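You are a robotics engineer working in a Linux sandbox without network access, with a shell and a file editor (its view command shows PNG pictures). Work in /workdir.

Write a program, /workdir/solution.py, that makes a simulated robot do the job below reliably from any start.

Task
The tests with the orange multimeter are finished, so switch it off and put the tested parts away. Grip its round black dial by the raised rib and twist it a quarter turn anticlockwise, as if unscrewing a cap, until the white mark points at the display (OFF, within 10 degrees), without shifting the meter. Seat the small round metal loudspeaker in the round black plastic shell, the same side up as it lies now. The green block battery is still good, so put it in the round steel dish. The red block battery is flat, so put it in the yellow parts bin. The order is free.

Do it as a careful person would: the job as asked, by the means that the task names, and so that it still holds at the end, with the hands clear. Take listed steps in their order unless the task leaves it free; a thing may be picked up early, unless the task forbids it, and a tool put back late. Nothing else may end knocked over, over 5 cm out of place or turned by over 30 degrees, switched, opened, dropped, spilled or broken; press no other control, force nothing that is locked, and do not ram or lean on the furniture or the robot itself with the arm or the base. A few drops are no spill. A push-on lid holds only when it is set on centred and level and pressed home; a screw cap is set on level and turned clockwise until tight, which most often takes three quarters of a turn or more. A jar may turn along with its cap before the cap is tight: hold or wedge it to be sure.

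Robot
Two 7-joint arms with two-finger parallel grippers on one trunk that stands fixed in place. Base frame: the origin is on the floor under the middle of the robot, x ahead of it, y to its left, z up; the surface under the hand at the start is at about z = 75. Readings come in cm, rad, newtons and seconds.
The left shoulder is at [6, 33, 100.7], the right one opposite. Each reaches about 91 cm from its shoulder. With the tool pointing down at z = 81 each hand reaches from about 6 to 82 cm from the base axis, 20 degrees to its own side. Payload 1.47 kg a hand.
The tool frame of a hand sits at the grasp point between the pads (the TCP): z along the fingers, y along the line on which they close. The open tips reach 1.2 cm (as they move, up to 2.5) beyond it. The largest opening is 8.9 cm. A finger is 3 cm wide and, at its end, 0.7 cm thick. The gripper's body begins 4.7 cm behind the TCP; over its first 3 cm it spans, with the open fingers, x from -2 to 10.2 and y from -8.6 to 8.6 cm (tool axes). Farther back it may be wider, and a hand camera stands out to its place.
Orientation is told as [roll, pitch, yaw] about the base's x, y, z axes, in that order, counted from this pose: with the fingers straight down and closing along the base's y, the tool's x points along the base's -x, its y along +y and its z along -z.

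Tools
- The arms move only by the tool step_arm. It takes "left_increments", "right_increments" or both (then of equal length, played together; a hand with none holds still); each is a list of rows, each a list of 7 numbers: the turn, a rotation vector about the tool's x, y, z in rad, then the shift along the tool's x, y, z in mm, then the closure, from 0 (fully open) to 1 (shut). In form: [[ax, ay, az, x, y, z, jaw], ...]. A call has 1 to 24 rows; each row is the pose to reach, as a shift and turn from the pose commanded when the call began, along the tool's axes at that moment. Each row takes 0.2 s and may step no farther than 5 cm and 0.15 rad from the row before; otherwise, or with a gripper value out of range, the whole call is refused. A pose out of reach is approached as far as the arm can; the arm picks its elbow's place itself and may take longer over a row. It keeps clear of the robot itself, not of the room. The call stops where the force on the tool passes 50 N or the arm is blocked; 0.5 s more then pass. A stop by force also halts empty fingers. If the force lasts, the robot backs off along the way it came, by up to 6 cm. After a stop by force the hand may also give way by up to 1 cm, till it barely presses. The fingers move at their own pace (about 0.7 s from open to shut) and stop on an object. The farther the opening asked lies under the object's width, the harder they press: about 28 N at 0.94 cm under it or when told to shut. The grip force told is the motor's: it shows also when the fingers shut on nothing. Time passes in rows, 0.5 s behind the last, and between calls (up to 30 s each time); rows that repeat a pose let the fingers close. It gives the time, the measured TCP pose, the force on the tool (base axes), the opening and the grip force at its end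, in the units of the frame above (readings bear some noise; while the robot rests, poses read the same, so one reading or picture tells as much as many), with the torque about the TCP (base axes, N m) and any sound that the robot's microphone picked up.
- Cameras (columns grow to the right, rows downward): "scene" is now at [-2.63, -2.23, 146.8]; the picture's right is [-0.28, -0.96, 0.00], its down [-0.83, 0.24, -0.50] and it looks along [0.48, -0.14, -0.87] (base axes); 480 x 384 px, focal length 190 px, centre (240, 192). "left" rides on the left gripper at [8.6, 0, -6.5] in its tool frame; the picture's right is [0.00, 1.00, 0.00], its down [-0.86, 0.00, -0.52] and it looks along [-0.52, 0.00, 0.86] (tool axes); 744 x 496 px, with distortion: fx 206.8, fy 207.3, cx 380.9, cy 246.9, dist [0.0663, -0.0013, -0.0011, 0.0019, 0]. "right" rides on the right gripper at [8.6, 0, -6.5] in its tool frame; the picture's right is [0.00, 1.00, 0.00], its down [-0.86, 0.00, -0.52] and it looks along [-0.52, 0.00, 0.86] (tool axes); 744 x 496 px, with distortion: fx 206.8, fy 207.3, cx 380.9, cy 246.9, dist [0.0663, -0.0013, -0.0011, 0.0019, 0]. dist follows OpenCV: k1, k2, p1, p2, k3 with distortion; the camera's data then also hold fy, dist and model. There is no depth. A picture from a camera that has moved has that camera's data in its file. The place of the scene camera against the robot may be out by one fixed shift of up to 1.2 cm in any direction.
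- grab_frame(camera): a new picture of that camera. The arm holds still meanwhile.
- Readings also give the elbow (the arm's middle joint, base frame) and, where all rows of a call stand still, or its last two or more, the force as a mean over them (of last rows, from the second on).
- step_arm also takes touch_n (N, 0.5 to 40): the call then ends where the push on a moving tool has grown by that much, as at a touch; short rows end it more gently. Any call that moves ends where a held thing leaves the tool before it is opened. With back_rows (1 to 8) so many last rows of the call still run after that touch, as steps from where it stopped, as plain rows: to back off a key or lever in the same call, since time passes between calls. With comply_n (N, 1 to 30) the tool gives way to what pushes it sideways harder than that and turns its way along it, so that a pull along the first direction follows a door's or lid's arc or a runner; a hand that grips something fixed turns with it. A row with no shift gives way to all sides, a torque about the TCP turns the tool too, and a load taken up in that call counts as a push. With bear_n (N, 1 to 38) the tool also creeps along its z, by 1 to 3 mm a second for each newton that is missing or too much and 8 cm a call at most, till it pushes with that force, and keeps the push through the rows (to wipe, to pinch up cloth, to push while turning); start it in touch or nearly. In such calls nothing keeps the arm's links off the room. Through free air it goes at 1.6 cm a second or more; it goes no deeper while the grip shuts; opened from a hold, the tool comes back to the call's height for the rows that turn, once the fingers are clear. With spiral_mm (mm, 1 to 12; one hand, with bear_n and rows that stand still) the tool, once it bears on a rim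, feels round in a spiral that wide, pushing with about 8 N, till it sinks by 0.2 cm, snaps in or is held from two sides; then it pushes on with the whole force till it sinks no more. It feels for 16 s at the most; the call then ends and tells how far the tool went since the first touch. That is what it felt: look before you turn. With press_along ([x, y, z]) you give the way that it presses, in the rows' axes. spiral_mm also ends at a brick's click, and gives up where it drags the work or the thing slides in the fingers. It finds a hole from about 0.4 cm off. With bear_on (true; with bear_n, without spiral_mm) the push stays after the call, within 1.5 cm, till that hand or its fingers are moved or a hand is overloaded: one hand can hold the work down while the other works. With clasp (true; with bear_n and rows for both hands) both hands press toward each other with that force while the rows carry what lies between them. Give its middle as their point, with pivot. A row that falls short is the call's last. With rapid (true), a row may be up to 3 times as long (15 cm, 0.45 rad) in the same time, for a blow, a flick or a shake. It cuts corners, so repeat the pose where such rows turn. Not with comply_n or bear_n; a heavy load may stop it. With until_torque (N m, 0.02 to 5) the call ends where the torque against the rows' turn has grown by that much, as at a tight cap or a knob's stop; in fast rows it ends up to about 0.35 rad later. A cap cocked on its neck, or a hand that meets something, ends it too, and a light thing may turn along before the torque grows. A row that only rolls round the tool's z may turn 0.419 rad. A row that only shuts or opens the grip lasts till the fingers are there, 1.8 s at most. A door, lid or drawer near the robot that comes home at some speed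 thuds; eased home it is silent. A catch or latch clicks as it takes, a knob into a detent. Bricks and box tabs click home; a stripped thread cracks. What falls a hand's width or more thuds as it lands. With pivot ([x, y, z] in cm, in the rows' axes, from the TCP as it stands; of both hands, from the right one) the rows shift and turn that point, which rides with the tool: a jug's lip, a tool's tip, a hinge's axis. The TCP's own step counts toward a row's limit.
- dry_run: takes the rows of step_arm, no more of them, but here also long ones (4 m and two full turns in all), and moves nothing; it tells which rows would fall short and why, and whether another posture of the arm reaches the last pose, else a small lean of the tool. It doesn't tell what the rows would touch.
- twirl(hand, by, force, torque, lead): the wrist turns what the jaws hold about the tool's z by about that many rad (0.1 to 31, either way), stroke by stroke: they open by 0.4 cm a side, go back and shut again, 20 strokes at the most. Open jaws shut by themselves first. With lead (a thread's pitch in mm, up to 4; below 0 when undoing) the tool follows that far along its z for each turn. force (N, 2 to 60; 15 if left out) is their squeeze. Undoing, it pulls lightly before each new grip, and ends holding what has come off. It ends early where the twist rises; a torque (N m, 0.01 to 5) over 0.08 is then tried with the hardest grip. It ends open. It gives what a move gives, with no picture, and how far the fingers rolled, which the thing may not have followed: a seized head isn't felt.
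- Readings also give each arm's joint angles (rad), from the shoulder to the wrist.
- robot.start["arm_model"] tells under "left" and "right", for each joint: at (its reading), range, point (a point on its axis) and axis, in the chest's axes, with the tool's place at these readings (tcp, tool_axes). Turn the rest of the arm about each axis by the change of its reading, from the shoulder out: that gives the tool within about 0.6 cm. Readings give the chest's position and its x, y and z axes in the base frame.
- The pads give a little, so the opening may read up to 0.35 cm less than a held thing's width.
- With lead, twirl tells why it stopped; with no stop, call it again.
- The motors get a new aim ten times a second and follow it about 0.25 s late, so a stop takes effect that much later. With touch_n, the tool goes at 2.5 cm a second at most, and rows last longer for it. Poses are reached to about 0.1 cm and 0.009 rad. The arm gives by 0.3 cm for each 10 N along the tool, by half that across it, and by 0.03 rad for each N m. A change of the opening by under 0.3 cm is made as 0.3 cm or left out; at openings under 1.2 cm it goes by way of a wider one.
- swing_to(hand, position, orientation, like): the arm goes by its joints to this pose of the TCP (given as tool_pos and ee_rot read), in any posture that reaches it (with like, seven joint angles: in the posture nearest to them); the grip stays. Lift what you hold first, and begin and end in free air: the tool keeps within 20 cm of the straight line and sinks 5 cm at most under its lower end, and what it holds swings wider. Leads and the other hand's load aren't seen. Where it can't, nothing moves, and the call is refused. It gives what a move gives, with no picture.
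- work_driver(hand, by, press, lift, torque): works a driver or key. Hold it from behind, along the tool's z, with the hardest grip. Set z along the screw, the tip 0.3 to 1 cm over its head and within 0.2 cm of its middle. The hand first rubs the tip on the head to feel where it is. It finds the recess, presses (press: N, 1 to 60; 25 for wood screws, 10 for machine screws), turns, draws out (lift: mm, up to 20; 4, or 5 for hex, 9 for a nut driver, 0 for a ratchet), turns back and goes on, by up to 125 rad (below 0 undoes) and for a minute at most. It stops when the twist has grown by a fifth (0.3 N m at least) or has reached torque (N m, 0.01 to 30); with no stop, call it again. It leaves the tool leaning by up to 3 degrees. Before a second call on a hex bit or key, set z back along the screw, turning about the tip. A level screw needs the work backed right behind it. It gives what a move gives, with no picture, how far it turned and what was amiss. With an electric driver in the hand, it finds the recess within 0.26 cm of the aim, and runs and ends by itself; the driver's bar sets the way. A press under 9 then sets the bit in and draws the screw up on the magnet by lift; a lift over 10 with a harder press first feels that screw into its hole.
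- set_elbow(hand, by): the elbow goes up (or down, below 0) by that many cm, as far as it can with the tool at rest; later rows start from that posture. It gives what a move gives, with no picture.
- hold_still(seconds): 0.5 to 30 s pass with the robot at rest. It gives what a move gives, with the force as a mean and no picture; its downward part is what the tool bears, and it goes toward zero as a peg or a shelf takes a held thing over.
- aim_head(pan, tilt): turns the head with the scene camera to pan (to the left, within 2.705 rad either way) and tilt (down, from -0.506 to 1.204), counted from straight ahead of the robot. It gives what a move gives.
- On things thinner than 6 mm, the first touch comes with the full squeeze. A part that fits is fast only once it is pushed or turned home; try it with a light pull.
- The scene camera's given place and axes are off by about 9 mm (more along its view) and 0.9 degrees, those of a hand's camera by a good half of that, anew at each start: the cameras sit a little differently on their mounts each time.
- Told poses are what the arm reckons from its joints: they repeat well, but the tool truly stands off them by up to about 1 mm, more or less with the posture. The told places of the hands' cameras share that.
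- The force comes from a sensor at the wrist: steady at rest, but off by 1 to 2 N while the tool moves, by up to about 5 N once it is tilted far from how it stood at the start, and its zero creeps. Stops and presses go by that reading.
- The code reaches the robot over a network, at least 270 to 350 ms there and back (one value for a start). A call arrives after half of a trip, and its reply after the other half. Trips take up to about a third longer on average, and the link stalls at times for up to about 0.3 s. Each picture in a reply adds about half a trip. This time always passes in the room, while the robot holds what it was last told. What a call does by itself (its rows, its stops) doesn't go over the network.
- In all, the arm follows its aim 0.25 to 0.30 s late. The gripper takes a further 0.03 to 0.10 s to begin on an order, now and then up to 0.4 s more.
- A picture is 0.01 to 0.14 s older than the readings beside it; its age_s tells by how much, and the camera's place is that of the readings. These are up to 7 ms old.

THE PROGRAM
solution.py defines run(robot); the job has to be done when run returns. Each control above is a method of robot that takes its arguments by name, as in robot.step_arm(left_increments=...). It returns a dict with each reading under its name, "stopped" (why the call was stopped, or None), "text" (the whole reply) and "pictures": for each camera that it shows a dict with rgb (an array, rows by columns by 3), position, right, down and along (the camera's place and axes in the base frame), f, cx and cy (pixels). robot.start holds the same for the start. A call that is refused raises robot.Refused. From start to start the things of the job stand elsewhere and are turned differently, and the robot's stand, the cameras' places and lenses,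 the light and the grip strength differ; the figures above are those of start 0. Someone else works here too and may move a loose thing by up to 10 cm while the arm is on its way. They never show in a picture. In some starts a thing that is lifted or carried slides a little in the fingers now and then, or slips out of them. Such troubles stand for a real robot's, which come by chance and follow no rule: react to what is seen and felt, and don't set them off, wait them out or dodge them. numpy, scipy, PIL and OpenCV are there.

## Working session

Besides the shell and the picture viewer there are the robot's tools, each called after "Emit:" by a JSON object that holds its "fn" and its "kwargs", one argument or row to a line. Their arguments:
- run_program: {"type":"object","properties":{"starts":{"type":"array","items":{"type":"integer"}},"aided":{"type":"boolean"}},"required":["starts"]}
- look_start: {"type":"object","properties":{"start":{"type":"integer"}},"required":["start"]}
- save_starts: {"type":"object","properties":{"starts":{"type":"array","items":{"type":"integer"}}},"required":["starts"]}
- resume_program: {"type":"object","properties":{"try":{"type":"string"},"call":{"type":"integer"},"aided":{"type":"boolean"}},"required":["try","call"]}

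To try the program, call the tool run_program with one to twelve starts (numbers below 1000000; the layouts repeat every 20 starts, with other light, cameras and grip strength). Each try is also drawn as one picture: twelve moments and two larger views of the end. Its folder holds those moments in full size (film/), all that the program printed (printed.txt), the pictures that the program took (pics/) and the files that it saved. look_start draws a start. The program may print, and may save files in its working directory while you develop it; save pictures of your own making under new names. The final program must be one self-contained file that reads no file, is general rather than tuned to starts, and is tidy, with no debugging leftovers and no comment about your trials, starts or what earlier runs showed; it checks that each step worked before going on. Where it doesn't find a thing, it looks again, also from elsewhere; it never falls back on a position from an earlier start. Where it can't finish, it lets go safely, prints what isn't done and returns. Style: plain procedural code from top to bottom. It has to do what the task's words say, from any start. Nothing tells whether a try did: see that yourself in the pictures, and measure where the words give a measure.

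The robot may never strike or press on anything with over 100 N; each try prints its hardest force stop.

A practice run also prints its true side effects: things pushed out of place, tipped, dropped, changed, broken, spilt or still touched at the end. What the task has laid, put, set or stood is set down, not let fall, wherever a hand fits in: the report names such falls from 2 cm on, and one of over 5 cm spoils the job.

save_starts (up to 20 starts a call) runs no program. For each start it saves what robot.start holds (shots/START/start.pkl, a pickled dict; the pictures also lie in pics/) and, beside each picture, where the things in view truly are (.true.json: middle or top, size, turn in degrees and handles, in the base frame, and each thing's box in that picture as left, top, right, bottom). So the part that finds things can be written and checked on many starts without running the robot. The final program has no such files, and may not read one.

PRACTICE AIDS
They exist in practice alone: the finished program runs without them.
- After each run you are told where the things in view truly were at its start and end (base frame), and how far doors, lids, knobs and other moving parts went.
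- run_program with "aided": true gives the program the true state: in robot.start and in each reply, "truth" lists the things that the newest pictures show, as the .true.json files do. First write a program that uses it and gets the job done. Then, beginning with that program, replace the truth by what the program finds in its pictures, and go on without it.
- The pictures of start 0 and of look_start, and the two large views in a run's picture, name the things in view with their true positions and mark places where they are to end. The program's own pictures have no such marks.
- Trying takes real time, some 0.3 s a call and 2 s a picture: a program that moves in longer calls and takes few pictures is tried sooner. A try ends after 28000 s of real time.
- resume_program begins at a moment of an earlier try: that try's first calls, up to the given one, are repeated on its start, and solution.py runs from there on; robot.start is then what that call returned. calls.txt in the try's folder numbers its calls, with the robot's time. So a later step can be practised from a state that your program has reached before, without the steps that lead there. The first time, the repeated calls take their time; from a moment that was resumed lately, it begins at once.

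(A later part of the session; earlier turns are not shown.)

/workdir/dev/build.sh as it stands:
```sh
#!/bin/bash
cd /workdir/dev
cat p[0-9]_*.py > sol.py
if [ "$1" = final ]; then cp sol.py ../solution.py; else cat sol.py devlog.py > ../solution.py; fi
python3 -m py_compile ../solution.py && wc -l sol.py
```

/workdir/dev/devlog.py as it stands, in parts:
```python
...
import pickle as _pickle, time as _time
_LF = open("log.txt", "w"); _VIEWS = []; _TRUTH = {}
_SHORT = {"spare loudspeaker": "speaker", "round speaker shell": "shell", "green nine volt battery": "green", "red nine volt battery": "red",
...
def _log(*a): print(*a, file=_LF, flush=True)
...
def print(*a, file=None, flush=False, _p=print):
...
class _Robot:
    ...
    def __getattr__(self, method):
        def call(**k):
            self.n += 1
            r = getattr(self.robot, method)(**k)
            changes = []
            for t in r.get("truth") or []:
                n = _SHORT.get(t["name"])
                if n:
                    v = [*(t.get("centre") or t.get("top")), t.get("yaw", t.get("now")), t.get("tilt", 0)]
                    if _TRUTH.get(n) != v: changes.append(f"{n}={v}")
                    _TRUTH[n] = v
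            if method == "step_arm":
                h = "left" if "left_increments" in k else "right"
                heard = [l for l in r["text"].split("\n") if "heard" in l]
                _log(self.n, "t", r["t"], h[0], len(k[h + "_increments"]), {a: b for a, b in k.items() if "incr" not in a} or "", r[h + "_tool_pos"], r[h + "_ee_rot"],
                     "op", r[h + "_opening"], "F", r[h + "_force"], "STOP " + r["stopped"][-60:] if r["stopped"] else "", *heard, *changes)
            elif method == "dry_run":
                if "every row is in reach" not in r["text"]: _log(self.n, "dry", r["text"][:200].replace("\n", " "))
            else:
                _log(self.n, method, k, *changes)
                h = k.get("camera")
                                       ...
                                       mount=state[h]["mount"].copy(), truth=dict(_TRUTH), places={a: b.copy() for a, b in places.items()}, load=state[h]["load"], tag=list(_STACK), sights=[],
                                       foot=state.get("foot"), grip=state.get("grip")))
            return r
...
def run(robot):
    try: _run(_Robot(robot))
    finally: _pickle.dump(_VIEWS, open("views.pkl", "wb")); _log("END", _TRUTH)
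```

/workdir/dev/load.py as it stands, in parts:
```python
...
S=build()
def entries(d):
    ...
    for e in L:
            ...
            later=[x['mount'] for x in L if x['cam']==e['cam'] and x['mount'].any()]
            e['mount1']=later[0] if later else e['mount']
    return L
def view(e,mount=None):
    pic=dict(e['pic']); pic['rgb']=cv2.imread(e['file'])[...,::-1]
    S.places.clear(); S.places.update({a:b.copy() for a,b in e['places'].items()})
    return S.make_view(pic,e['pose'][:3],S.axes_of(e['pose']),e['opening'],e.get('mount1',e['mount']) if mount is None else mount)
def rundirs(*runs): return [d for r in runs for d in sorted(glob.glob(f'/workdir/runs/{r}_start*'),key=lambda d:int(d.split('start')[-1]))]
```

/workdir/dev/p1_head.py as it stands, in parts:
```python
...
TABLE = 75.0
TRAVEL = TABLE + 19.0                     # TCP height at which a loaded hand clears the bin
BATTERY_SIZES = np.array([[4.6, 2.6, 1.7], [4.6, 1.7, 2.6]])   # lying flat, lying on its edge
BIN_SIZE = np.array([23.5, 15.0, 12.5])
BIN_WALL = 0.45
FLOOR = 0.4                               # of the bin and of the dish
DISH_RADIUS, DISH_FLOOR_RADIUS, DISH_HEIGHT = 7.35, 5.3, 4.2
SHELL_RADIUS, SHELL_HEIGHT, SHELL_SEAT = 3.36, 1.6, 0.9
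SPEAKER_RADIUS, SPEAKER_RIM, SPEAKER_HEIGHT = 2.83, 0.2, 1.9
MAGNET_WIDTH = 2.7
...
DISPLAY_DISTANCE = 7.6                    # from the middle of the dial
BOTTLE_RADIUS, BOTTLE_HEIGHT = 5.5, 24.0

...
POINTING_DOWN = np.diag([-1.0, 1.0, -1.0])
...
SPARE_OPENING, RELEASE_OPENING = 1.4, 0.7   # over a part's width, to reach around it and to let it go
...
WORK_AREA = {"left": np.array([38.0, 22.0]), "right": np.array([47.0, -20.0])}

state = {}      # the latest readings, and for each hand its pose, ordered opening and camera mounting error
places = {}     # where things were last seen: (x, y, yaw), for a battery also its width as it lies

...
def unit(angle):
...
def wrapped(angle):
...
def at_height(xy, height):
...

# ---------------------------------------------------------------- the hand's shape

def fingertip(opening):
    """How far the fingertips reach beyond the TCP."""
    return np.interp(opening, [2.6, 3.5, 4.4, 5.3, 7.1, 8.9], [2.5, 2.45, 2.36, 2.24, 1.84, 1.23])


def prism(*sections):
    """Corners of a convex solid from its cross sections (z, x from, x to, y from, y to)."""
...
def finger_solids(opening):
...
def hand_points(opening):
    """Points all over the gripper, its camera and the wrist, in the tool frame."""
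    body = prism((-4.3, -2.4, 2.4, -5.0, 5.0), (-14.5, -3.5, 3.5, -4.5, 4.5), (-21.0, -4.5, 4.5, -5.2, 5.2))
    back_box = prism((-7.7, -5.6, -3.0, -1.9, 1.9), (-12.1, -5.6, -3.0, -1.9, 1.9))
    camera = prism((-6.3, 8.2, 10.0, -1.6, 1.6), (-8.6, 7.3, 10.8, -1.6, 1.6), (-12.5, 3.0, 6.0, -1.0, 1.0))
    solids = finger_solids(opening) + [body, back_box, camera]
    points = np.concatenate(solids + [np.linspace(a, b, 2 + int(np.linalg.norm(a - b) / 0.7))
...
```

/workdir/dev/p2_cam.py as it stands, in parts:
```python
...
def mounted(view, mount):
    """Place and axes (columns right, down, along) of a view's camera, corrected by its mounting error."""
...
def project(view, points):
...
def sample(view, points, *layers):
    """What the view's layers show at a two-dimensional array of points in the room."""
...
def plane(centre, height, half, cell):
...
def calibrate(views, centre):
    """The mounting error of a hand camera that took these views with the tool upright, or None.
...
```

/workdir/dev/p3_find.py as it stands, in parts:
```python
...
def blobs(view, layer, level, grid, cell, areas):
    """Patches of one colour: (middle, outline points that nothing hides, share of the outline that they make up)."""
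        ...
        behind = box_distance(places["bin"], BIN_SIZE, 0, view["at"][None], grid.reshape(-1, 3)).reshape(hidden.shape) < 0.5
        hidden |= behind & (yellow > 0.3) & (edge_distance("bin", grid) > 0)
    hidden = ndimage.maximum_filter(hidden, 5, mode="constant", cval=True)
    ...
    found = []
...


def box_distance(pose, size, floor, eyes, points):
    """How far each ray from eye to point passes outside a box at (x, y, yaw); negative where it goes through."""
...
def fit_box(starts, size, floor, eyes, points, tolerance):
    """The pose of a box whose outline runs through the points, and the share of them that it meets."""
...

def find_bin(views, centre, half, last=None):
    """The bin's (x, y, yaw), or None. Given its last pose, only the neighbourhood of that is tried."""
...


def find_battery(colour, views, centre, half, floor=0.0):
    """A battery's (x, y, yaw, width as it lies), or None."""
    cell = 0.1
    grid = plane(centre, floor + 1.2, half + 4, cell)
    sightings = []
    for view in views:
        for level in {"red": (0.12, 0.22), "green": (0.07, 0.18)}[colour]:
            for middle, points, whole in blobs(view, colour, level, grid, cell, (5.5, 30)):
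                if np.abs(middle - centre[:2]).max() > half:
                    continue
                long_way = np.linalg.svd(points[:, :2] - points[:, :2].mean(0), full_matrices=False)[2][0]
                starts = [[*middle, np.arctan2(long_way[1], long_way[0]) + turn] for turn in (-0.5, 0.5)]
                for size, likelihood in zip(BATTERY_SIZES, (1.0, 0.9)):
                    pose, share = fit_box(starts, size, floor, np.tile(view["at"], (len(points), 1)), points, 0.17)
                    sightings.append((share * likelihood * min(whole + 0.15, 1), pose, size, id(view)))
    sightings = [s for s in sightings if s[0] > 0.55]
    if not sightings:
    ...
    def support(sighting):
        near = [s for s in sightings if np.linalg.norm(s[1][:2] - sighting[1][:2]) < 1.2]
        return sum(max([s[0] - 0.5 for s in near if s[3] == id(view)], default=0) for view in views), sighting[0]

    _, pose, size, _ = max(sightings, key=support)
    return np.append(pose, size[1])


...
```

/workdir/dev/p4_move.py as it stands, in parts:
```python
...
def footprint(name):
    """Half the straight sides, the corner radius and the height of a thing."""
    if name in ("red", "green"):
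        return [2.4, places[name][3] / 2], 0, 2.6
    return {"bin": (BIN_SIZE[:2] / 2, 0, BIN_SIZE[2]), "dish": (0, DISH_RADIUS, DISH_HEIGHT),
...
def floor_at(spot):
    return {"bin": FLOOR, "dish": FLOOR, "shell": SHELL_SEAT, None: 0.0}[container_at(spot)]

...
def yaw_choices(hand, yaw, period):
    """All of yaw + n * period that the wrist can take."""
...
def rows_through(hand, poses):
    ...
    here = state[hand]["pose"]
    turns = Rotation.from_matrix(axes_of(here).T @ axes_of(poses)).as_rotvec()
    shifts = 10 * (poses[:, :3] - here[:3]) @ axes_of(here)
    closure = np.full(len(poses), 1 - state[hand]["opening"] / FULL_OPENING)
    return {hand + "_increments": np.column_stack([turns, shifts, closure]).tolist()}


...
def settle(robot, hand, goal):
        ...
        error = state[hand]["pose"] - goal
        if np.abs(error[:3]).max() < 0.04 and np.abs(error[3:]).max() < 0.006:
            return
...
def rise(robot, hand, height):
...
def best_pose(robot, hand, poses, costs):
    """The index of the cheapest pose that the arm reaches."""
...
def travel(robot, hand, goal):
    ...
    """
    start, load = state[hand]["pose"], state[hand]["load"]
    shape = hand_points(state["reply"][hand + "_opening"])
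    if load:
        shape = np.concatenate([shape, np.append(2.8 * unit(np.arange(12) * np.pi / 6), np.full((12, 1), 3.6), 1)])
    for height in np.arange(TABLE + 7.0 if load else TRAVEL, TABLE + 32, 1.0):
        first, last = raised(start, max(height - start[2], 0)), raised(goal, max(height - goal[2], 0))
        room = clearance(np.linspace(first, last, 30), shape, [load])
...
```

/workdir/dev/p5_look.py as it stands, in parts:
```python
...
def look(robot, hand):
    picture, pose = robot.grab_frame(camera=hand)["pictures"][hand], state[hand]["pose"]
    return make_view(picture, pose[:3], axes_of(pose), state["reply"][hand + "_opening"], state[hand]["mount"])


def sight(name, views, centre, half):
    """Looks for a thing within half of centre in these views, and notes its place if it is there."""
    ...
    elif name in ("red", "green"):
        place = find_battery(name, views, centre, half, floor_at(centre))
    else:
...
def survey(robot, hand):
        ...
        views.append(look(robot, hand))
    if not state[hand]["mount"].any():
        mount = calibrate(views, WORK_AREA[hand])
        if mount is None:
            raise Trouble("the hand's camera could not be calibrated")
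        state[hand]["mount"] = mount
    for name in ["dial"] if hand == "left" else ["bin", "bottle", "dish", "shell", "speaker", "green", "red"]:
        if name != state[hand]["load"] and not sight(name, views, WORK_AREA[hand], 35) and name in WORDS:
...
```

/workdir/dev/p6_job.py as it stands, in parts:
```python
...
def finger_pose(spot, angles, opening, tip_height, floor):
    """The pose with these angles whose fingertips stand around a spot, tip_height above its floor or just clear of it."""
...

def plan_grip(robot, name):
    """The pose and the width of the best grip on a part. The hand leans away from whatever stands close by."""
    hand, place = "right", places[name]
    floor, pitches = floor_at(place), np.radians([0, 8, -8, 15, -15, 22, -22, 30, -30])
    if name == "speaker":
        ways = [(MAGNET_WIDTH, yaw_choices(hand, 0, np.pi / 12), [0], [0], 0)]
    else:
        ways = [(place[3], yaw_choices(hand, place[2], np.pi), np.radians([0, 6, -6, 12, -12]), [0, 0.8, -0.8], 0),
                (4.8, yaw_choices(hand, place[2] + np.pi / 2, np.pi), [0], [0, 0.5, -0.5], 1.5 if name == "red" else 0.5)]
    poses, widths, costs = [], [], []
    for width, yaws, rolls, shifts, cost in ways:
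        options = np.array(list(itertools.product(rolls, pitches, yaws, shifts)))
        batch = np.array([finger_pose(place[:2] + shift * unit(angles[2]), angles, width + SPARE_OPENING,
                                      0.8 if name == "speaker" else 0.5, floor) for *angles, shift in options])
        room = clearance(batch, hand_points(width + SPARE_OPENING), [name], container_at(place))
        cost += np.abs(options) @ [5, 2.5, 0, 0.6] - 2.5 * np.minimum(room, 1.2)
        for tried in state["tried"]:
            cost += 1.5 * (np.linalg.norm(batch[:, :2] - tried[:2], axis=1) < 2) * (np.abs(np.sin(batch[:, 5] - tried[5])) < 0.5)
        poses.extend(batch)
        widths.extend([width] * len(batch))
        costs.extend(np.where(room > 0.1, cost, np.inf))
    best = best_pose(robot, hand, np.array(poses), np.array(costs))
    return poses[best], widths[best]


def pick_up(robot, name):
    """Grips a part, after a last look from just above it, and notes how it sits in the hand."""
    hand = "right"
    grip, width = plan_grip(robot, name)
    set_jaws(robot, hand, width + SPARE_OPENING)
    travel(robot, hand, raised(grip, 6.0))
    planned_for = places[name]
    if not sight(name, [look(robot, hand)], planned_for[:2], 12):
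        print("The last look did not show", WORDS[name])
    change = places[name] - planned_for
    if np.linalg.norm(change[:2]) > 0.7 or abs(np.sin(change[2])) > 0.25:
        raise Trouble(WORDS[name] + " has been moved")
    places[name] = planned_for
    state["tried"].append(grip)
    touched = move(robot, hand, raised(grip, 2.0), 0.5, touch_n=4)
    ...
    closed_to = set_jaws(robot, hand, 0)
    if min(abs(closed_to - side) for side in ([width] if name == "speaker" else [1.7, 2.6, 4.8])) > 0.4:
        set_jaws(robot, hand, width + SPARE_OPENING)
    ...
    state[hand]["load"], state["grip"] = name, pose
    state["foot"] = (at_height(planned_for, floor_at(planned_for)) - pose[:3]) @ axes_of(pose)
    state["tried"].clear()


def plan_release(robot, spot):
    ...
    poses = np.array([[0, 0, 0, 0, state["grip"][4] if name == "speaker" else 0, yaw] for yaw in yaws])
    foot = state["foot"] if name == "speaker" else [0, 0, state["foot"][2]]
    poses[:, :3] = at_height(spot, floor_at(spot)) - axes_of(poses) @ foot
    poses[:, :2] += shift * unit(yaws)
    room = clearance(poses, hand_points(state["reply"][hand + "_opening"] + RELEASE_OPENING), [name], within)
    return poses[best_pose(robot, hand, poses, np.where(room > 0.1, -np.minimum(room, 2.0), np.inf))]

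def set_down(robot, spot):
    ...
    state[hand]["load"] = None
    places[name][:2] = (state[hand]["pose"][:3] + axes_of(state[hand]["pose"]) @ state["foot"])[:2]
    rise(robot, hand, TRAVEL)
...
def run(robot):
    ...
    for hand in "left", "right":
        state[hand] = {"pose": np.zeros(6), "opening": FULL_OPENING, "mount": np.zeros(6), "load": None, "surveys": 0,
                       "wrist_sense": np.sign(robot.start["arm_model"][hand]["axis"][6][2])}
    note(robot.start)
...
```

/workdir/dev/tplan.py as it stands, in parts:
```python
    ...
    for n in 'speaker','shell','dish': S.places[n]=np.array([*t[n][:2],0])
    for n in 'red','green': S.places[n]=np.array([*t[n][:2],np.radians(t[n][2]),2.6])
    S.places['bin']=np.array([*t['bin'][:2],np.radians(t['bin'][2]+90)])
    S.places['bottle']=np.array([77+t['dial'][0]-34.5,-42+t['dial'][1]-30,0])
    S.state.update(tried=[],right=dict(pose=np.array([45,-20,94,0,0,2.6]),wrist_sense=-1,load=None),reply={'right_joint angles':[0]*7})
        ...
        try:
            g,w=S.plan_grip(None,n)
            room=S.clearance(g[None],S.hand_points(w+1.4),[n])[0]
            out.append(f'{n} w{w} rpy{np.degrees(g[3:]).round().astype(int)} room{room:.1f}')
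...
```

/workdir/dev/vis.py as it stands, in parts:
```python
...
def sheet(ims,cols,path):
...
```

View /workdir/dev/a.png

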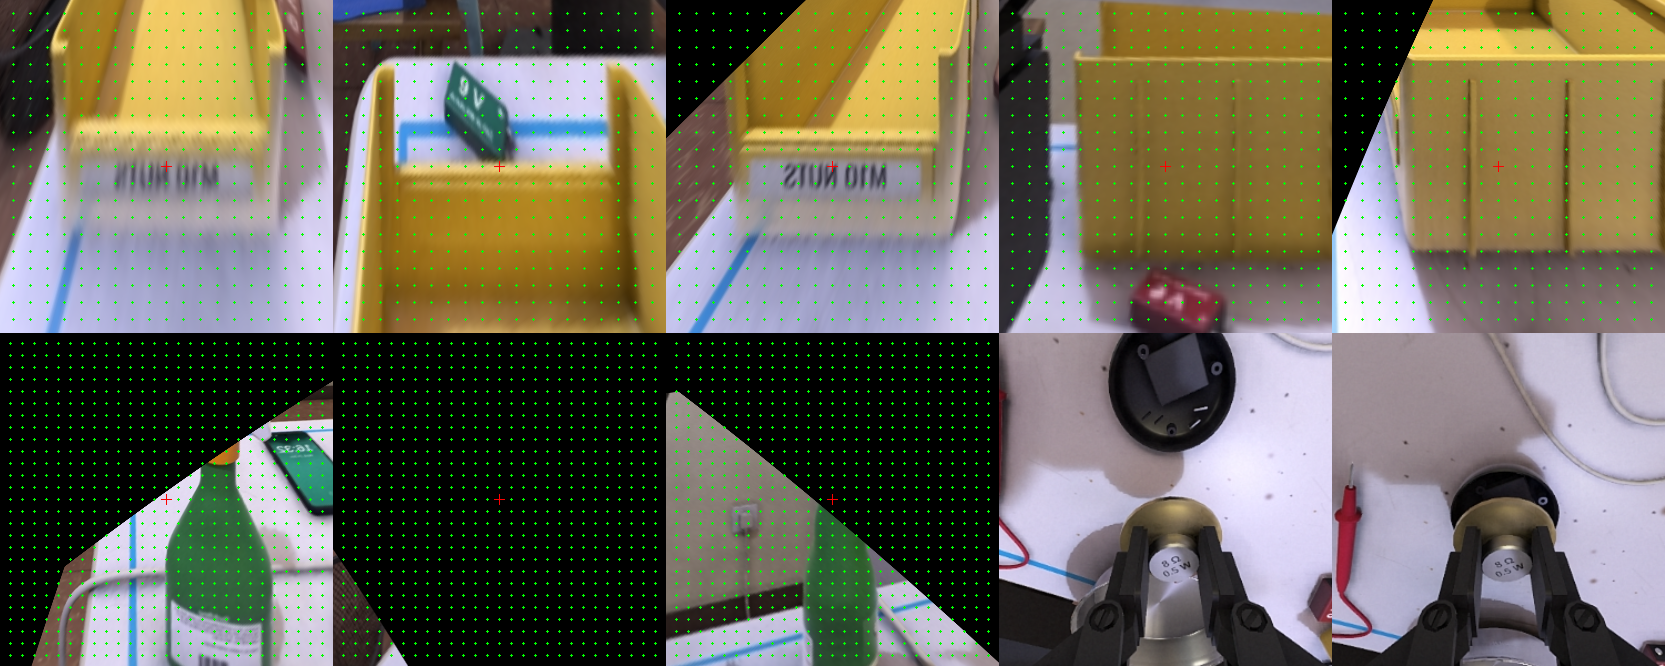

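```bash
cd /workdir/dev && cat > ed.py <<'E'
def rep(path,*pairs):
    s=open(path).read()
    for a,b in zip(pairs[::2],pairs[1::2]):
        assert s.count(a)==1,(path,s.count(a),a[:80])
        s=s.replace(a,b)
    open(path,'w').write(s)
def func(path,name,new):
    import re
    s=open(path).read()
    m=re.search(r'^def '+name+r'\(.*?(?=^def |^# -----|\Z)',s,re.S|re.M); assert m,name
    s=s[:m.start()]+(new.strip('\n')+'\n\n\n' if new else '')+s[m.end():]
    if path.startswith('p6'): s=s.rstrip('\n')+'\n'
    open(path,'w').write(s)
E
python3 - <<'E'
from ed import *
rep('p1_head.py','''BIN_WALL = 0.45
FLOOR = 0.4                               # of the bin and of the dish
DISH_RADIUS, DISH_FLOOR_RADIUS, DISH_HEIGHT = 7.35, 5.3, 4.2
''','''BIN_WALL, BIN_FLOOR, BIN_FRONT_HEIGHT = 0.45, 0.4, 6.8
DISH_RADIUS, DISH_FLOOR_RADIUS, DISH_FLOOR, DISH_HEIGHT = 7.35, 5.6, 1.4, 4.2
''','BOTTLE_RADIUS, BOTTLE_HEIGHT = 5.5, 24.0','BOTTLE_RADIUS, BOTTLE_HEIGHT = 5.0, 23.0',
'''    body = prism((-4.3, -2.4, 2.4, -5.0, 5.0), (-14.5, -3.5, 3.5, -4.5, 4.5), (-21.0, -4.5, 4.5, -5.2, 5.2))
''','''    body = prism((-4.3, -2.4, 2.4, -5.0, 5.0), (-14.5, -3.5, 3.5, -4.5, 4.5))
    wrist = prism((-14.5, -4.2, 4.2, -2, 2), (-14.5, -2, 2, -4.5, 4.5), (-28, -4.5, 4.5, -2, 2), (-28, -2, 2, -5, 5))
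''','[body, back_box, camera]','[body, wrist, back_box, camera]',
"state = {}      # the latest readings, and for each hand its pose, ordered opening and camera mounting error","state = {}      # the latest readings, and for each hand its pose, ordered opening, load and camera calibration",
'''# ---------------------------------------------------------------- the hand's shape
''','''# ---------------------------------------------------------------- the hand's shape

def axes_of(poses):
    """Tool axes, as columns, of poses (x, y, z, roll, pitch, yaw)."""
    return Rotation.from_euler("xyz", poses[..., 3:]).as_matrix() @ POINTING_DOWN

''')
func('p2_cam.py','make_view','''
def bench_colours(view):
    colours, clear = sample(view, plane(view["at"] + 8 * view["axes"][:, 2], 0, 25, 0.5), "rgb", "clear")
    return colours[clear > 0.99]


def bench_tint(views):
    """The colour cast of a camera, from the white bench top."""
    colours = np.concatenate([bench_colours(view) for view in views])
    colours = colours[colours.max(1) < 250]
    bright = colours[colours.min(1) >= np.percentile(colours.min(1), 75)]
    return np.median(bright / bright.mean(1, keepdims=True), 0).astype(np.float32)


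def make_view(picture, pose, opening, mount, tint):
    """A picture with its camera, the mask of where it sees the bench well, and its colour layers."""
    view = {key: picture[key] for key in ("f", "fy", "cx", "cy", "dist")}
    view["shot"] = picture, pose, opening
    view["told_at"] = np.array(picture["position"], float)
    view["told_axes"] = np.stack([picture["right"], picture["down"], picture["along"]], 1)
    view["at"], view["axes"] = mounted(view, mount)
    rgb = picture["rgb"].astype(np.float32)
    hidden = np.ones(rgb.shape[:2], np.uint8)
    hidden[1:int(0.75 * len(hidden)), 1:-1] = 0
    fingers = np.zeros_like(hidden)
    for solid in finger_solids(opening):
        corners = project(view, pose[:3] + solid @ axes_of(pose).T).astype(np.int32)
        cv2.fillConvexPoly(fingers, cv2.convexHull(corners), 1)
    margin = 7 if mount.any() else 41
    view["clear"] = 1 - np.float32(hidden | cv2.dilate(fingers, np.ones((margin, margin), np.uint8)))
    view["rgb"] = cv2.GaussianBlur(rgb / np.float32(tint), (0, 0), 0.6)
    white = np.percentile(bench_colours(view).min(1), 88)
    red, green, blue = np.moveaxis(view["rgb"] / np.float32(white), -1, 0)
    top = np.maximum(np.maximum(red, green), blue) + 0.08
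    view["light"] = np.log((red + green + blue) / 3 + 0.1)
    view["yellow"] = (np.minimum(red, green) - blue) / top
    view["red"] = (red - np.maximum(green, blue) - np.maximum(green - blue, 0)) / top
    view["green"] = (green - red - 2 * np.maximum(blue - green, 0)) / top
    return view
''')
func('p3_find.py','blobs','''
def outlines(mask, hidden, grid, cell, areas, convex):
    """Patches of a mask as (middle, outline points that nothing hides, share of the outline that they make up)."""
    hidden = ndimage.maximum_filter(hidden, 5, mode="constant", cval=True)
    mask = cv2.morphologyEx(np.uint8(mask), cv2.MORPH_CLOSE, np.ones((5, 5)))
    mask = cv2.morphologyEx(mask, cv2.MORPH_OPEN, np.ones((3, 3)))
    found = []
    for contour in cv2.findContours(mask, cv2.RETR_EXTERNAL, cv2.CHAIN_APPROX_NONE)[0]:
        hull = cv2.convexHull(contour)
        if not areas[0] < cv2.contourArea(hull) * cell ** 2 < areas[1]:
            continue
        if convex:
            filled = cv2.fillConvexPoly(np.zeros_like(mask), hull, 1)
            contour = cv2.findContours(filled, cv2.RETR_EXTERNAL, cv2.CHAIN_APPROX_NONE)[0][0]
        j, i = contour[::max(1, len(contour) // 120), 0].T
        open_edge = ~hidden[i, j]
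        if open_edge.sum() >= 15:
            found.append((grid[i, j].mean(0)[:2], grid[i, j][open_edge], open_edge.mean()))
    return found
''')
func('p3_find.py','find_bin','''
def find_bin(views, centre, half):
    """The bin's (x, y, yaw), with the yaw towards its low front, or None."""
    cell = 0.2
    grid = plane(centre, BIN_SIZE[2] / 2, half + 15, cell)
    patches = []
    for view in views:
        yellow, clear = sample(view, grid, "yellow", "clear")
        for middle, points, _ in outlines((yellow > 0.22) & (clear > 0.99), clear < 0.99, grid, cell, (110, np.inf), False):
            patches.append((middle, np.tile(view["at"], (len(points), 1)), points))
    if not patches:
        return None
    middles, eyes, points = zip(*patches)
    starts = [[*np.median(middles, 0), yaw] for yaw in np.arange(6) * np.pi / 6]
    pose, share = fit_box(starts, BIN_SIZE, 0, np.concatenate(eyes), np.concatenate(points), 0.3)
    if share < 0.45:
        return None
    ends = np.array([[at_height(pose[:2] + end * unit(pose[2]) + across * unit(pose[2] + np.pi / 2), BIN_SIZE[2] - 2)
                      for across in np.linspace(-5, 5, 11)] for end in (BIN_SIZE[0] / 2, -BIN_SIZE[0] / 2)])
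    yellow, clear = np.moveaxis([sample(view, ends, "yellow", "clear") for view in views], 1, 0)
    open_ahead, open_behind = ((yellow < 0.22) & (clear > 0.99)).sum((0, 2))
    return pose + [0, 0, np.pi * (open_behind > open_ahead)]


def battery_outlines(colour, view, grid, cell):
    """Outlines that may be a battery's: of its colour, weak or strong, and of that with its black end."""
    hue, light, yellow, clear = sample(view, grid, colour, "light", "yellow", "clear")
    hidden = clear < 0.99
    if "bin" in places:
        behind = box_distance(places["bin"], BIN_SIZE, 0, view["at"][None], grid.reshape(-1, 3)).reshape(hue.shape) < 0.5
        hidden |= behind & (yellow > 0.3) & (edge_distance("bin", grid) > 0)
    weak, strong = [(hue > level) & ~hidden for level in {"red": (0.12, 0.22), "green": (0.07, 0.18)}[colour]]
    near = cv2.morphologyEx(np.uint8(weak), cv2.MORPH_OPEN, np.ones((5, 5)))
    near = cv2.distanceTransform(1 - near, cv2.DIST_L2, 3) * cell < 1.8
    masks = weak, strong, weak | (near & (light < -1.05) & ~hidden)
    return [found for mask in masks for found in outlines(mask, hidden, grid, cell, (5.5, 30), True)]
''')
rep('p3_find.py','''        for level in {"red": (0.12, 0.22), "green": (0.07, 0.18)}[colour]:
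            for middle, points, whole in blobs(view, colour, level, grid, cell, (5.5, 30)):
                if np.abs(middle - centre[:2]).max() > half:
                    continue
                long_way = np.linalg.svd(points[:, :2] - points[:, :2].mean(0), full_matrices=False)[2][0]
                starts = [[*middle, np.arctan2(long_way[1], long_way[0]) + turn] for turn in (-0.5, 0.5)]
                for size, likelihood in zip(BATTERY_SIZES, (1.0, 0.9)):
                    pose, share = fit_box(starts, size, floor, np.tile(view["at"], (len(points), 1)), points, 0.17)
                    sightings.append((share * likelihood * min(whole + 0.15, 1), pose, size, id(view)))
''','''        for middle, points, whole in battery_outlines(colour, view, grid, cell):
            if np.abs(middle - centre[:2]).max() > half:
                continue
            long_way = np.linalg.svd(points[:, :2] - points[:, :2].mean(0), full_matrices=False)[2][0]
            starts = [[*middle, np.arctan2(long_way[1], long_way[0]) + turn] for turn in (-0.5, 0.5)]
            for size, likelihood in zip(BATTERY_SIZES, (1.0, 0.9)):
                pose, share = fit_box(starts, size, floor_at(middle), np.tile(view["at"], (len(points), 1)), points, 0.17)
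                sightings.append((share * likelihood * min(whole + 0.15, 1), pose, size, id(view)))
''','def find_battery(colour, views, centre, half, floor=0.0):','def find_battery(colour, views, centre, half):','plane(centre, floor + 1.2, half + 4, cell)','plane(centre, 1.5, half + 4, cell)')
func('p4_move.py','axes_of','')
func('p4_move.py','edge_distance','''
def along_and_across(name, points):
    return (points[..., :2] - places[name][:2]) @ unit(places[name][2] + np.array([0, np.pi / 2])).T


def edge_distance(name, points):
    """How far points lie outside a thing as seen from above; negative within it."""
    half, radius, _ = footprint(name)
    along, across = np.moveaxis(np.abs(along_and_across(name, points)) - half, -1, 0)
    return np.hypot(np.maximum(along, 0), np.maximum(across, 0)) + np.minimum(np.maximum(along, across), 0) - radius
''')
rep('p4_move.py','{"bin": FLOOR, "dish": FLOOR,','{"bin": BIN_FLOOR, "dish": DISH_FLOOR,')
func('p4_move.py','clearance','''
def clearance(poses, shape, ignore=()):
    """For each pose, the least distance from a shape that rides with the tool to the things on the bench."""
    points = poses[:, None, :3] + shape @ axes_of(poses).transpose(0, 2, 1)
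    heights = points[..., 2] - TABLE
    least = np.full(len(poses), 99.0)
    for name in set(places) - set(ignore):
        gap = edge_distance(name, points)
        if name == "bin":
            along, across = np.moveaxis(along_and_across(name, points), -1, 0)
            over_front = np.minimum.reduce([along, BIN_SIZE[1] / 2 - BIN_WALL - np.abs(across), heights - BIN_FRONT_HEIGHT])
            gap = np.maximum.reduce([gap, -gap - BIN_WALL, over_front])
        elif name == "dish":
            gap = np.maximum(gap, -gap - np.interp(heights, [DISH_FLOOR, DISH_HEIGHT], [DISH_RADIUS - DISH_FLOOR_RADIUS, 0.6]))
        least = np.minimum(least, np.maximum(gap, heights - footprint(name)[2]).min(1))
    return least
''')
rep('p4_move.py','''    turns = Rotation.from_matrix(axes_of(here).T @ axes_of(poses)).as_rotvec()
''','''    turns = Rotation.from_matrix(axes_of(here).T @ axes_of(poses)).as_rotvec()
    for before, turn in zip(turns, turns[1:]):
        if np.linalg.norm(turn - before) > np.pi:       # keep on through a half turn
            turn *= 1 - 2 * np.pi / np.linalg.norm(turn)
''','''np.abs(error[:3]).max() < 0.04 and np.abs(error[3:]).max() < 0.006''','''np.abs(error[:3]).max() < 0.07 and np.abs(error[3:]).max() < 0.01''',
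'''    start, load = state[hand]["pose"], state[hand]["load"]
    shape = hand_points(state["reply"][hand + "_opening"])
    if load:
        shape = np.concatenate([shape, np.append(2.8 * unit(np.arange(12) * np.pi / 6), np.full((12, 1), 3.6), 1)])
    for height in np.arange(TABLE + 7.0 if load else TRAVEL, TABLE + 32, 1.0):
''','''    start, load = state[hand]["pose"], state[hand]["load"]
    shape = hand_points(state["reply"][hand + "_opening"])
    if load:
        shape = np.concatenate([shape, state["underside"]])
    for height in np.arange(TABLE + 7.5 if load else TRAVEL, TABLE + 32, 1.0):
''')
rep('p5_look.py','''    picture, pose = robot.grab_frame(camera=hand)["pictures"][hand], state[hand]["pose"]
    return make_view(picture, pose[:3], axes_of(pose), state["reply"][hand + "_opening"], state[hand]["mount"])
''','''    picture = robot.grab_frame(camera=hand)["pictures"][hand]
    return make_view(picture, state[hand]["pose"], state["reply"][hand + "_opening"], state[hand]["mount"], state[hand]["tint"])
''','find_battery(name, views, centre, half, floor_at(centre))','find_battery(name, views, centre, half)',
'''        state[hand]["mount"] = mount
''','''        state[hand]["mount"], state[hand]["tint"] = mount, bench_tint(views)
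        views = [make_view(*view["shot"], mount, state[hand]["tint"]) for view in views]
''','''    if not state[hand]["mount"].any():
        mount = calibrate(views, WORK_AREA[hand])''','''    if not state[hand]["mount"].any():
        mount = calibrate(views, WORK_AREA[hand])''')
func('p6_job.py','plan_grip','''
def plan_grip(robot, name):
    """The pose and the width of the best grip on a part. The hand leans away from whatever stands close by."""
    hand, place = "right", places[name]
    floor, pitches = floor_at(place), np.radians([0, 7, -7, 13, -13, 19, -19, 25, -25, 31, -31])
    if name == "speaker":
        ways = [(MAGNET_WIDTH, yaw_choices(hand, 0, np.pi / 12), [0], [0], 0)]
    else:
        ways = [(place[3], yaw_choices(hand, place[2], np.pi), np.radians([0, 6, -6, 12, -12]), [0, 0.8, -0.8], 0)]
        for skew in np.radians([0, 12, -12, 24, -24]):      # end to end, if need be over the corners
            ways.append((BATTERY_LENGTH * np.cos(skew) + place[3] * abs(np.sin(skew)),
                         yaw_choices(hand, place[2] + np.pi / 2 + skew, np.pi), [0], [0, 0.5, -0.5],
                         (0.9 if name == "red" else 0.3) + 3.5 * abs(skew)))
    poses, widths, costs = [], [], []
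    for width, yaws, rolls, shifts, cost in ways:
        options = np.array(list(itertools.product(rolls, pitches, yaws, shifts)))
        batch = np.array([finger_pose(place[:2] + shift * unit(angles[2]), angles, width + SPARE_OPENING,
                                      0.8 if name == "speaker" else 0.45, floor) for *angles, shift in options])
        room = clearance(batch, hand_points(width + SPARE_OPENING), [name, "shell" if floor == SHELL_SEAT else None])
        cost += np.abs(options) @ [5, 1.5, 0, 0.6] + 4 * options[:, 1] ** 2 - 3 * np.minimum(room, 1.0)
        for tried in state["tried"]:
            cost += 1.5 * (np.linalg.norm(batch[:, :2] - tried[:2], axis=1) < 2) * (np.abs(np.sin(batch[:, 5] - tried[5])) < 0.5)
        poses.extend(batch)
        widths.extend([width] * len(batch))
        costs.extend(np.where(room > 0.1, cost, np.inf))
    best = best_pose(robot, hand, np.array(poses), np.array(costs))
    return poses[best], widths[best]


def underside(name):
    """Points around the foot of a part where it lies."""
    place = places[name]
    if name == "speaker":
        offsets = SPEAKER_RADIUS * unit(np.arange(12) * np.pi / 6)
    else:
        offsets = [along * BATTERY_LENGTH * unit(place[2]) + across * place[3] * unit(place[2] + np.pi / 2)
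                   for along in (-0.5, 0, 0.5) for across in (-0.5, 0.5)]
    return np.array([at_height(place[:2] + offset, floor_at(place)) for offset in offsets])
''')
rep('p6_job.py','''for side in ([width] if name == "speaker" else [1.7, 2.6, 4.8])) > 0.4:''','''for side in ([width] if name == "speaker" else [width, 1.7, 2.6, BATTERY_LENGTH])) > 0.4:''',
'''    state["foot"] = (at_height(planned_for, floor_at(planned_for)) - pose[:3]) @ axes_of(pose)
    state["tried"].clear()
''','''    state["underside"] = (underside(name) - pose[:3]) @ axes_of(pose)
    state["tried"].clear()
    rise(robot, hand, pose[2] + 3)
''','''    foot = state["foot"] if name == "speaker" else [0, 0, state["foot"][2]]
    poses[:, :3] = at_height(spot, floor_at(spot)) - axes_of(poses) @ foot
    poses[:, :2] += shift * unit(yaws)
    room = clearance(poses, hand_points(state["reply"][hand + "_opening"] + RELEASE_OPENING), [name], within)
''','''    foot = state["underside"] @ axes_of(poses).transpose(0, 2, 1)
    poses[:, :2] = spot + shift * unit(yaws) - (0 if within == "bin" else foot[..., :2].mean(1))
    poses[:, 2] = TABLE + floor_at(spot) - foot[..., 2].min(1)
    shape = hand_points(state["reply"][hand + "_opening"] + RELEASE_OPENING)
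    room = clearance(poses, shape, [name, "shell" if within == "shell" else None])
''','axes_of(state[hand]["pose"]) @ state["foot"])','axes_of(state[hand]["pose"]) @ state["underside"].mean(0))',
'''"mount": np.zeros(6), "load": None, "surveys": 0,
                       "wrist_sense"''','''"load": None, "surveys": 0, "mount": np.zeros(6), "tint": 1.0,
                       "wrist_sense"''',
"if np.linalg.norm(change[:2]) > 0.7 or abs(np.sin(change[2])) > 0.25:","if np.linalg.norm(change[:2]) > (0.5 if name == \"speaker\" else 1.2) or abs(np.sin(change[2])) > 0.3:")
rep('p1_head.py','BIN_SIZE = np','BATTERY_LENGTH = 4.8                      # with its terminals\nBIN_SIZE = np')
rep('devlog.py','foot=state.get("foot")','tint=state[h]["tint"], underside=state.get("underside")','''"F", r[h + "_force"], ''','''"F", r[h + "_force"], "E%.0f" % r[h + "_elbow"][2], ''',
'''_log(self.n, "dry", r["text"][:200].replace("\\n", " "))''','''_log(self.n, "dry", {a: b for a, b in r.items() if a not in ("text", "truth")})''',
'''            if method == "step_arm":''','''            if "t" in r and "right_elbow" in r: _ARM.append((self.n, r["right_tool_pos"], r["right_ee_rot"], r["right_elbow"], r["right_joint angles"], state["right"]["load"] if "right" in state else None, dict(_TRUTH), r["right_opening"], r["t"]))
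            if method == "step_arm":''','_VIEWS = [];','_VIEWS = []; _ARM = [];','''_log("END", _TRUTH)''','''_pickle.dump(_ARM, open("arm.pkl", "wb")); _log("END", _TRUTH)''')
rep('load.py','''            e['mount1']=later[0] if later else e['mount']
''','''            e['mount1']=later[0] if later else e['mount']
    for c in 'left','right':
        E=[e for e in L if e['cam']==c]
        if E and 'tint' in E[-1]: tint=E[-1]['tint']
        elif E:
            for e in E: e['tint']=1.0
            tint=S.bench_tint([view(e) for e in E[:4]])
        for e in E: e['tint']=tint
''','''e['pose'][:3],S.axes_of(e['pose']),e['opening'],e.get('mount1',e['mount']) if mount is None else mount)''','''e['pose'],e['opening'],e.get('mount1',e['mount']) if mount is None else mount,e['tint'])''')
rep('tplan.py',"np.radians(t['bin'][2]+90)","np.radians(t['bin'][2]-90)","77+t['dial'][0]-34.5,-42+","75.9+t['dial'][0]-34.5,-38+")
E
cat > tdet.py <<'E'
# re-run every logged sighting with the current detectors:  tdet.py names runs...
from load import *; import vis, collections
names=sys.argv[1].split(','); stats=collections.defaultdict(list); ims=[]
for d in rundirs(*sys.argv[2:]):
    L=entries(d)
    for k,e in enumerate(L):
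        for name,nv,c,half,res in e['sights']:
            t=e['truth'].get(name)
            if name not in names or t is None or np.abs(c[:2]-t[:2]).max()>half: continue
            V=[view(x) for x in L[k-nv+1:k+1]]
            if nv>1 and name!='bin': S.sight('bin',V,c,half); S.sight('dish',V,c,half)
            ok=S.sight(name,V,c,half); kind=(name,'survey' if nv>1 else e['tag'][0].split(':')[0])
            p=S.places.get(name)
            err=np.linalg.norm(p[:2]-t[:2]) if ok else 9
            ya=0 if not ok or name not in('red','green','bin') else np.degrees(abs(S.wrapped(p[2]-np.radians(t[3]-90))) if name=='bin' else abs(S.wrapped(2*(p[2]-np.radians(t[3]))))/2)
            stats[kind].append((err,ya))
            lim={'dish':.8,'bin':.6,'red':.45,'green':.45}.get(name,.3)*(2 if nv>1 else 1)
            if err>lim or ya>8 or (ok and len(p)>3 and p[3]<2):
                print(d.split('/')[-1],e['n'],kind,t,(p[:2]-t[:2]).round(2) if ok else None,round(ya),p[3:] if ok else '')
                if nv==1 and len(ims)<32:
                    big=name in('bin','dish')
                    g=S.plane(t,t[2]-75+.4,18 if big else 6,.18 if big else .06); rgb,col=S.sample(V[0],g,'rgb',name if name in('red','green') else 'yellow')
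                    ims+=[rgb.clip(0,255).astype(np.uint8),(col*400+60).clip(0,255).astype(np.uint8)]
for k,v in sorted(stats.items()):
    v=np.array(v); g=v[v[:,0]<9]; print(k,len(v),'miss',len(v)-len(g),'err med/90/max',np.percentile(g[:,0],[50,90,100]).round(2) if len(g) else '','yaw',np.percentile(g[:,1],[50,100]).round(1) if len(g) else '')
if ims: vis.sheet(ims,8,'a.png')
E
./build.sh && time python3 tplan.py && time python3 tdet.py red,green,bin 008
```

```text
1038 sol.py
0 speaker w2.7 rpy[  0   0 150] room6.7 | green w4.8 rpy[  0  13 147] room1.3 | red w4.8 rpy[  0 -13 300] room1.0
1 speaker w2.7 rpy[  0   0 150] room2.4 | green w4.8 rpy[  0   0 193] room1.0 | red w2.6 rpy[  0   0 262] room4.4
2 speaker w2.7 rpy[  0   0 150] room2.7 | green w5.235678879648441 rpy[  0 -19 294] room1.0 | red w2.6 rpy[ 0  0 87] room1.6
3 speaker w2.7 rpy[  0   0 150] room4.5 | green w2.6 rpy[  0   0 169] room7.5 | red w4.8 rpy[ 0  7 96] room1.2
4 speaker w2.7 rpy[  0   0 150] room2.3 | green w4.8 rpy[ 0 -7 89] room0.3 | red w2.6 rpy[  6   0 169] room0.9
5 speaker w2.7 rpy[  0   0 150] room3.8 | green w2.6 rpy[  0   0 216] room8.5 | red w2.6 rpy[  0  -7 157] room1.1
6 speaker w2.7 rpy[  0   0 150] room3.0 | green w2.6 rpy[  0 -19 224] room1.2 | red w2.6 rpy[  0   0 145] room1.9
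7 speaker w2.7 rpy[  0   0 150] room5.1 | green w4.8 rpy[  0   0 271] room2.1 | red w2.6 rpy[  0   0 203] room2.1
8 speaker w2.7 rpy[  0 -13 270] room1.0 | green w5.235678879648441 rpy[ 0  7 14] room0.4 | red w2.6 rpy[  0   0 211] room2.0
9 speaker w2.7 rpy[  0   0 150] room2.5 | green w2.6 rpy[  0   0 193] room2.1 | red w2.6 rpy[  0  -7 227] room1.1
10 speaker w2.7 rpy[  0   0 150] room4.8 | green w5.235678879648441 rpy[  0 -13 235] room0.9 | red w2.6 rpy[  0   7 128] room1.6
11 speaker w2.7 rpy[  0   0 225] room1.3 | green w2.6 rpy[ 0  0 21] room1.0 | red w2.6 rpy[ 0  0 70] room1.0
12 speaker w2.7 rpy[  0   0 225] room1.3 | green w4.8 rpy[ 0 -7 36] room1.1 | red w2.6 rpy[ 12 -13 225] room1.0
13 speaker w2.7 rpy[  0   0 150] room1.3 | green w2.6 rpy[  0   0 128] room0.9 | red w2.6 rpy[ 0  0 93] room2.9
14 speaker w2.7 rpy[  0   0 120] room1.4 | green w2.6 rpy[  0  -7 249] room2.0 | red w2.6 rpy[  0   0 118] room8.3
15 speaker w2.7 rpy[  0   0 150] room5.0 | green w2.6 rpy[  0   0 204] room3.0 | red w4.8 rpy[  0 -13 237] room1.2
16 speaker w2.7 rpy[  0   0 150] room3.3 | green w2.6 rpy[  0   0 183] room1.2 | red w2.6 rpy[  0   0 183] room4.0
17 speaker w2.7 rpy[  0   0 120] room1.5 | green w2.6 rpy[  0 -13  25] room1.4 | red w2.6 rpy[  0   0 161] room2.3
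18 speaker w2.7 rpy[  0   0 195] room0.9 | green w4.8 rpy[  0   0 264] room1.6 | red w2.6 rpy[  0   0 116] room2.9
19 speaker w2.7 rpy[  0   0 150] room1.4 | green w2.6 rpy[  0   0 101] room2.1 | red w2.6 rpy[  0   0 303] room2.9
008_start0 47 ('green', 'survey') [31.7, -38.8, 75.8, 57.0, 0] [ 0.35 -0.02] 0 [1.7]
008_start0 97 ('green', 'at_home') [31.7, -38.8, 75.8, 57.0, 0] [-0.06 -0.19] 3 [1.7]
008_start0 101 ('green', 'at_home') [31.7, -38.8, 75.8, 57.0, 0] [0.09 0.04] 0 [1.7]
008_start0 118 ('bin', 'survey') [48.0, -39.0, 81.2, -90.0, 0] None 0 
008_start0 118 ('green', 'survey') [31.7, -38.8, 75.8, 57.0, 0] [-0.21 -0.48] 4 [1.7]
008_start0 295 ('bin', 'at_home') [48.0, -39.0, 81.2, -90.0, 0] None 0 
008_start0 310 ('bin', 'at_home') [48.0, -39.0, 81.2, -90.0, 0] None 0 
008_start0 395 ('green', 'pick_up') [42.0, -2.7, 75.8, 85.0, 0] [ 0.   -0.97] 1 [2.6]
008_start0 438 ('green', 'pick_up') [42.0, -2.7, 75.8, 85.0, 0] [-0.02 -1.01] 0 [2.6]
008_start0 459 ('green', 'pick_up') [42.0, -2.7, 75.8, 85.0, 0] [-0.04 -0.98] 0 [2.6]
('bin', 'at_home') 7 miss 2 err med/90/max [0.08 0.1  0.11] yaw [0.5 0.6]
('bin', 'locate') 4 miss 0 err med/90/max [0.06 0.08 0.08] yaw [0.5 0.6]
('bin', 'survey') 4 miss 1 err med/90/max [0.31 0.53 0.59] yaw [0.6 1.2]
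('green', 'at_home') 25 miss 0 err med/90/max [0.19 0.26 0.35] yaw [0.3 3. ]
('green', 'pick_up') 13 miss 0 err med/90/max [0.29 0.98 1.01] yaw [0.4 0.9]
('green', 'survey') 4 miss 0 err med/90/max [0.33 0.47 0.52] yaw [1.5 4.3]
('red', 'at_home') 9 miss 0 err med/90/max [0.15 0.27 0.27] yaw [0.3 1.6]
('red', 'pick_up') 4 miss 0 err med/90/max [0.17 0.3  0.35] yaw [0.5 1.4]
('red', 'survey') 4 miss 0 err med/90/max [0.14 0.24 0.29] yaw [0.8 1.1]
real	0m12.580s
user	0m12.044s
sys	0m0.589s

real	0m54.439s
user	1m4.584s
sys	0m2.803s
```

View /workdir/dev/a.png

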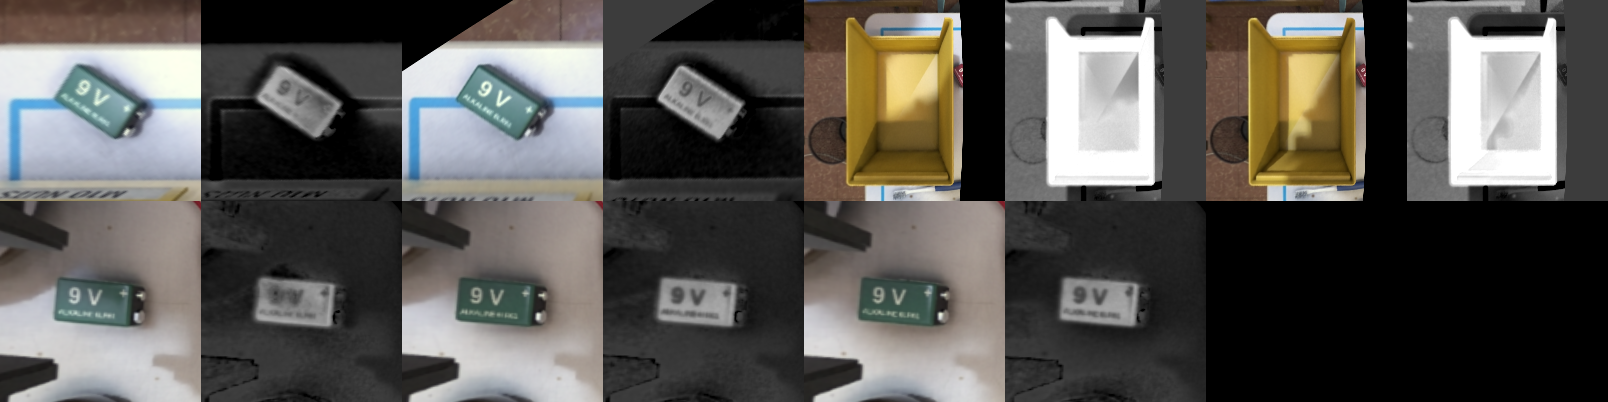

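```bash
cd /workdir/dev && python3 - <<'E'
from ed import *
rep('p3_find.py','(yellow > 0.22) & (clear > 0.99), clear < 0.99','(yellow > BIN_YELLOW) & (clear > 0.99), clear < 0.99','((yellow < 0.22) & (clear','((yellow < BIN_YELLOW) & (clear',
'zip(BATTERY_SIZES, (1.0, 0.9))','zip(BATTERY_SIZES, (1.0, 0.8))','''min(whole + 0.15, 1), pose, size, id(view)))''','''min(whole + 0.15, 1), pose, id(view)))''','if s[3] == id(view)','if s[2] == id(view)',
'''    _, pose, size, _ = max(sightings, key=support)
    return np.append(pose, size[1])
''','''    return max(sightings, key=support)[1]
''',"""A battery's (x, y, yaw, width as it lies), or None.""","""A battery's (x, y, yaw), or None.""")
rep('p1_head.py','BATTERY_LENGTH = 4.8                      # with its terminals','BATTERY_LENGTH, BATTERY_WIDTH, BATTERY_THICKNESS = 4.8, 2.6, 1.7',
'BATTERY_SIZES = np.array([[4.6, 2.6, 1.7], [4.6, 1.7, 2.6]])   # lying flat, lying on its edge','BATTERY_SIZES = np.array([[4.6, 2.6, 1.7], [4.6, 1.7, 2.6]])   # without terminals: lying flat, lying on its edge',
', for a battery also its width as it lies','','BIN_FRONT_HEIGHT = 0.45, 0.4, 6.8','BIN_FRONT_HEIGHT = 0.45, 0.4, 6.8\nBIN_YELLOW = 0.36                         # least yellowness of the bin in a picture')
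rep('p4_move.py','return [2.4, places[name][3] / 2], 0, 2.6','return [BATTERY_LENGTH / 2, BATTERY_WIDTH / 2], 0, BATTERY_WIDTH')
s=open('p6_job.py').read().replace('place[3]','BATTERY_WIDTH').replace('[width, 1.7, 2.6, BATTERY_LENGTH]','[width, BATTERY_THICKNESS, BATTERY_LENGTH]').replace('else 1.2) or','else 1.6) or')
open('p6_job.py','w').write(s)
rep('tplan.py','np.radians(t[n][2]),2.6]','np.radians(t[n][2])]')
rep('tdet.py','or ya>8 or (ok and len(p)>3 and p[3]<2):','or ya>8:',",p[3:] if ok else '')",")")
E
./build.sh && python3 tdet.py bin,dish,shell,speaker,dial 008
```

```text
1038 sol.py
008_start0 47 ('bin', 'survey') [48.0, -39.0, 81.2, -90.0, 0] None 0
008_start0 118 ('bin', 'survey') [48.0, -39.0, 81.2, -90.0, 0] None 0
008_start0 146 ('bin', 'survey') [48.0, -39.0, 81.2, -90.0, 0] None 0
008_start3 50 ('bin', 'survey') [34.5, -43.1, 81.2, 178.0, 0] None 0
('bin', 'at_home') 7 miss 0 err med/90/max [0.13 0.26 0.28] yaw [0.3 0.4]
('bin', 'locate') 4 miss 0 err med/90/max [0.21 0.27 0.28] yaw [0.2 0.5]
('bin', 'survey') 4 miss 4 err med/90/max  yaw 
('dial', 'survey') 2 miss 0 err med/90/max [0.1 0.1 0.1] yaw [0. 0.]
('dial', 'switch_off') 6 miss 0 err med/90/max [0.11 0.14 0.16] yaw [0. 0.]
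('dish', 'at_home') 2 miss 0 err med/90/max [0.62 0.63 0.63] yaw [0. 0.]
('dish', 'locate') 8 miss 0 err med/90/max [0.22 0.5  0.5 ] yaw [0. 0.]
('dish', 'survey') 4 miss 0 err med/90/max [0.1  0.19 0.22] yaw [0. 0.]
('shell', 'at_home') 4 miss 0 err med/90/max [0.19 0.25 0.26] yaw [0. 0.]
('shell', 'locate') 2 miss 0 err med/90/max [0.13 0.14 0.14] yaw [0. 0.]
('shell', 'survey') 4 miss 0 err med/90/max [0.2  0.22 0.22] yaw [0. 0.]
('shell', 'trim_camera') 4 miss 0 err med/90/max [0.16 0.2  0.21] yaw [0. 0.]
('speaker', 'at_home') 10 miss 0 err med/90/max [0.14 0.18 0.18] yaw [0. 0.]
('speaker', 'pick_up') 2 miss 0 err med/90/max [0.11 0.13 0.13] yaw [0. 0.]
('speaker', 'survey') 4 miss 0 err med/90/max [0.28 0.34 0.36] yaw [0. 0.]
```

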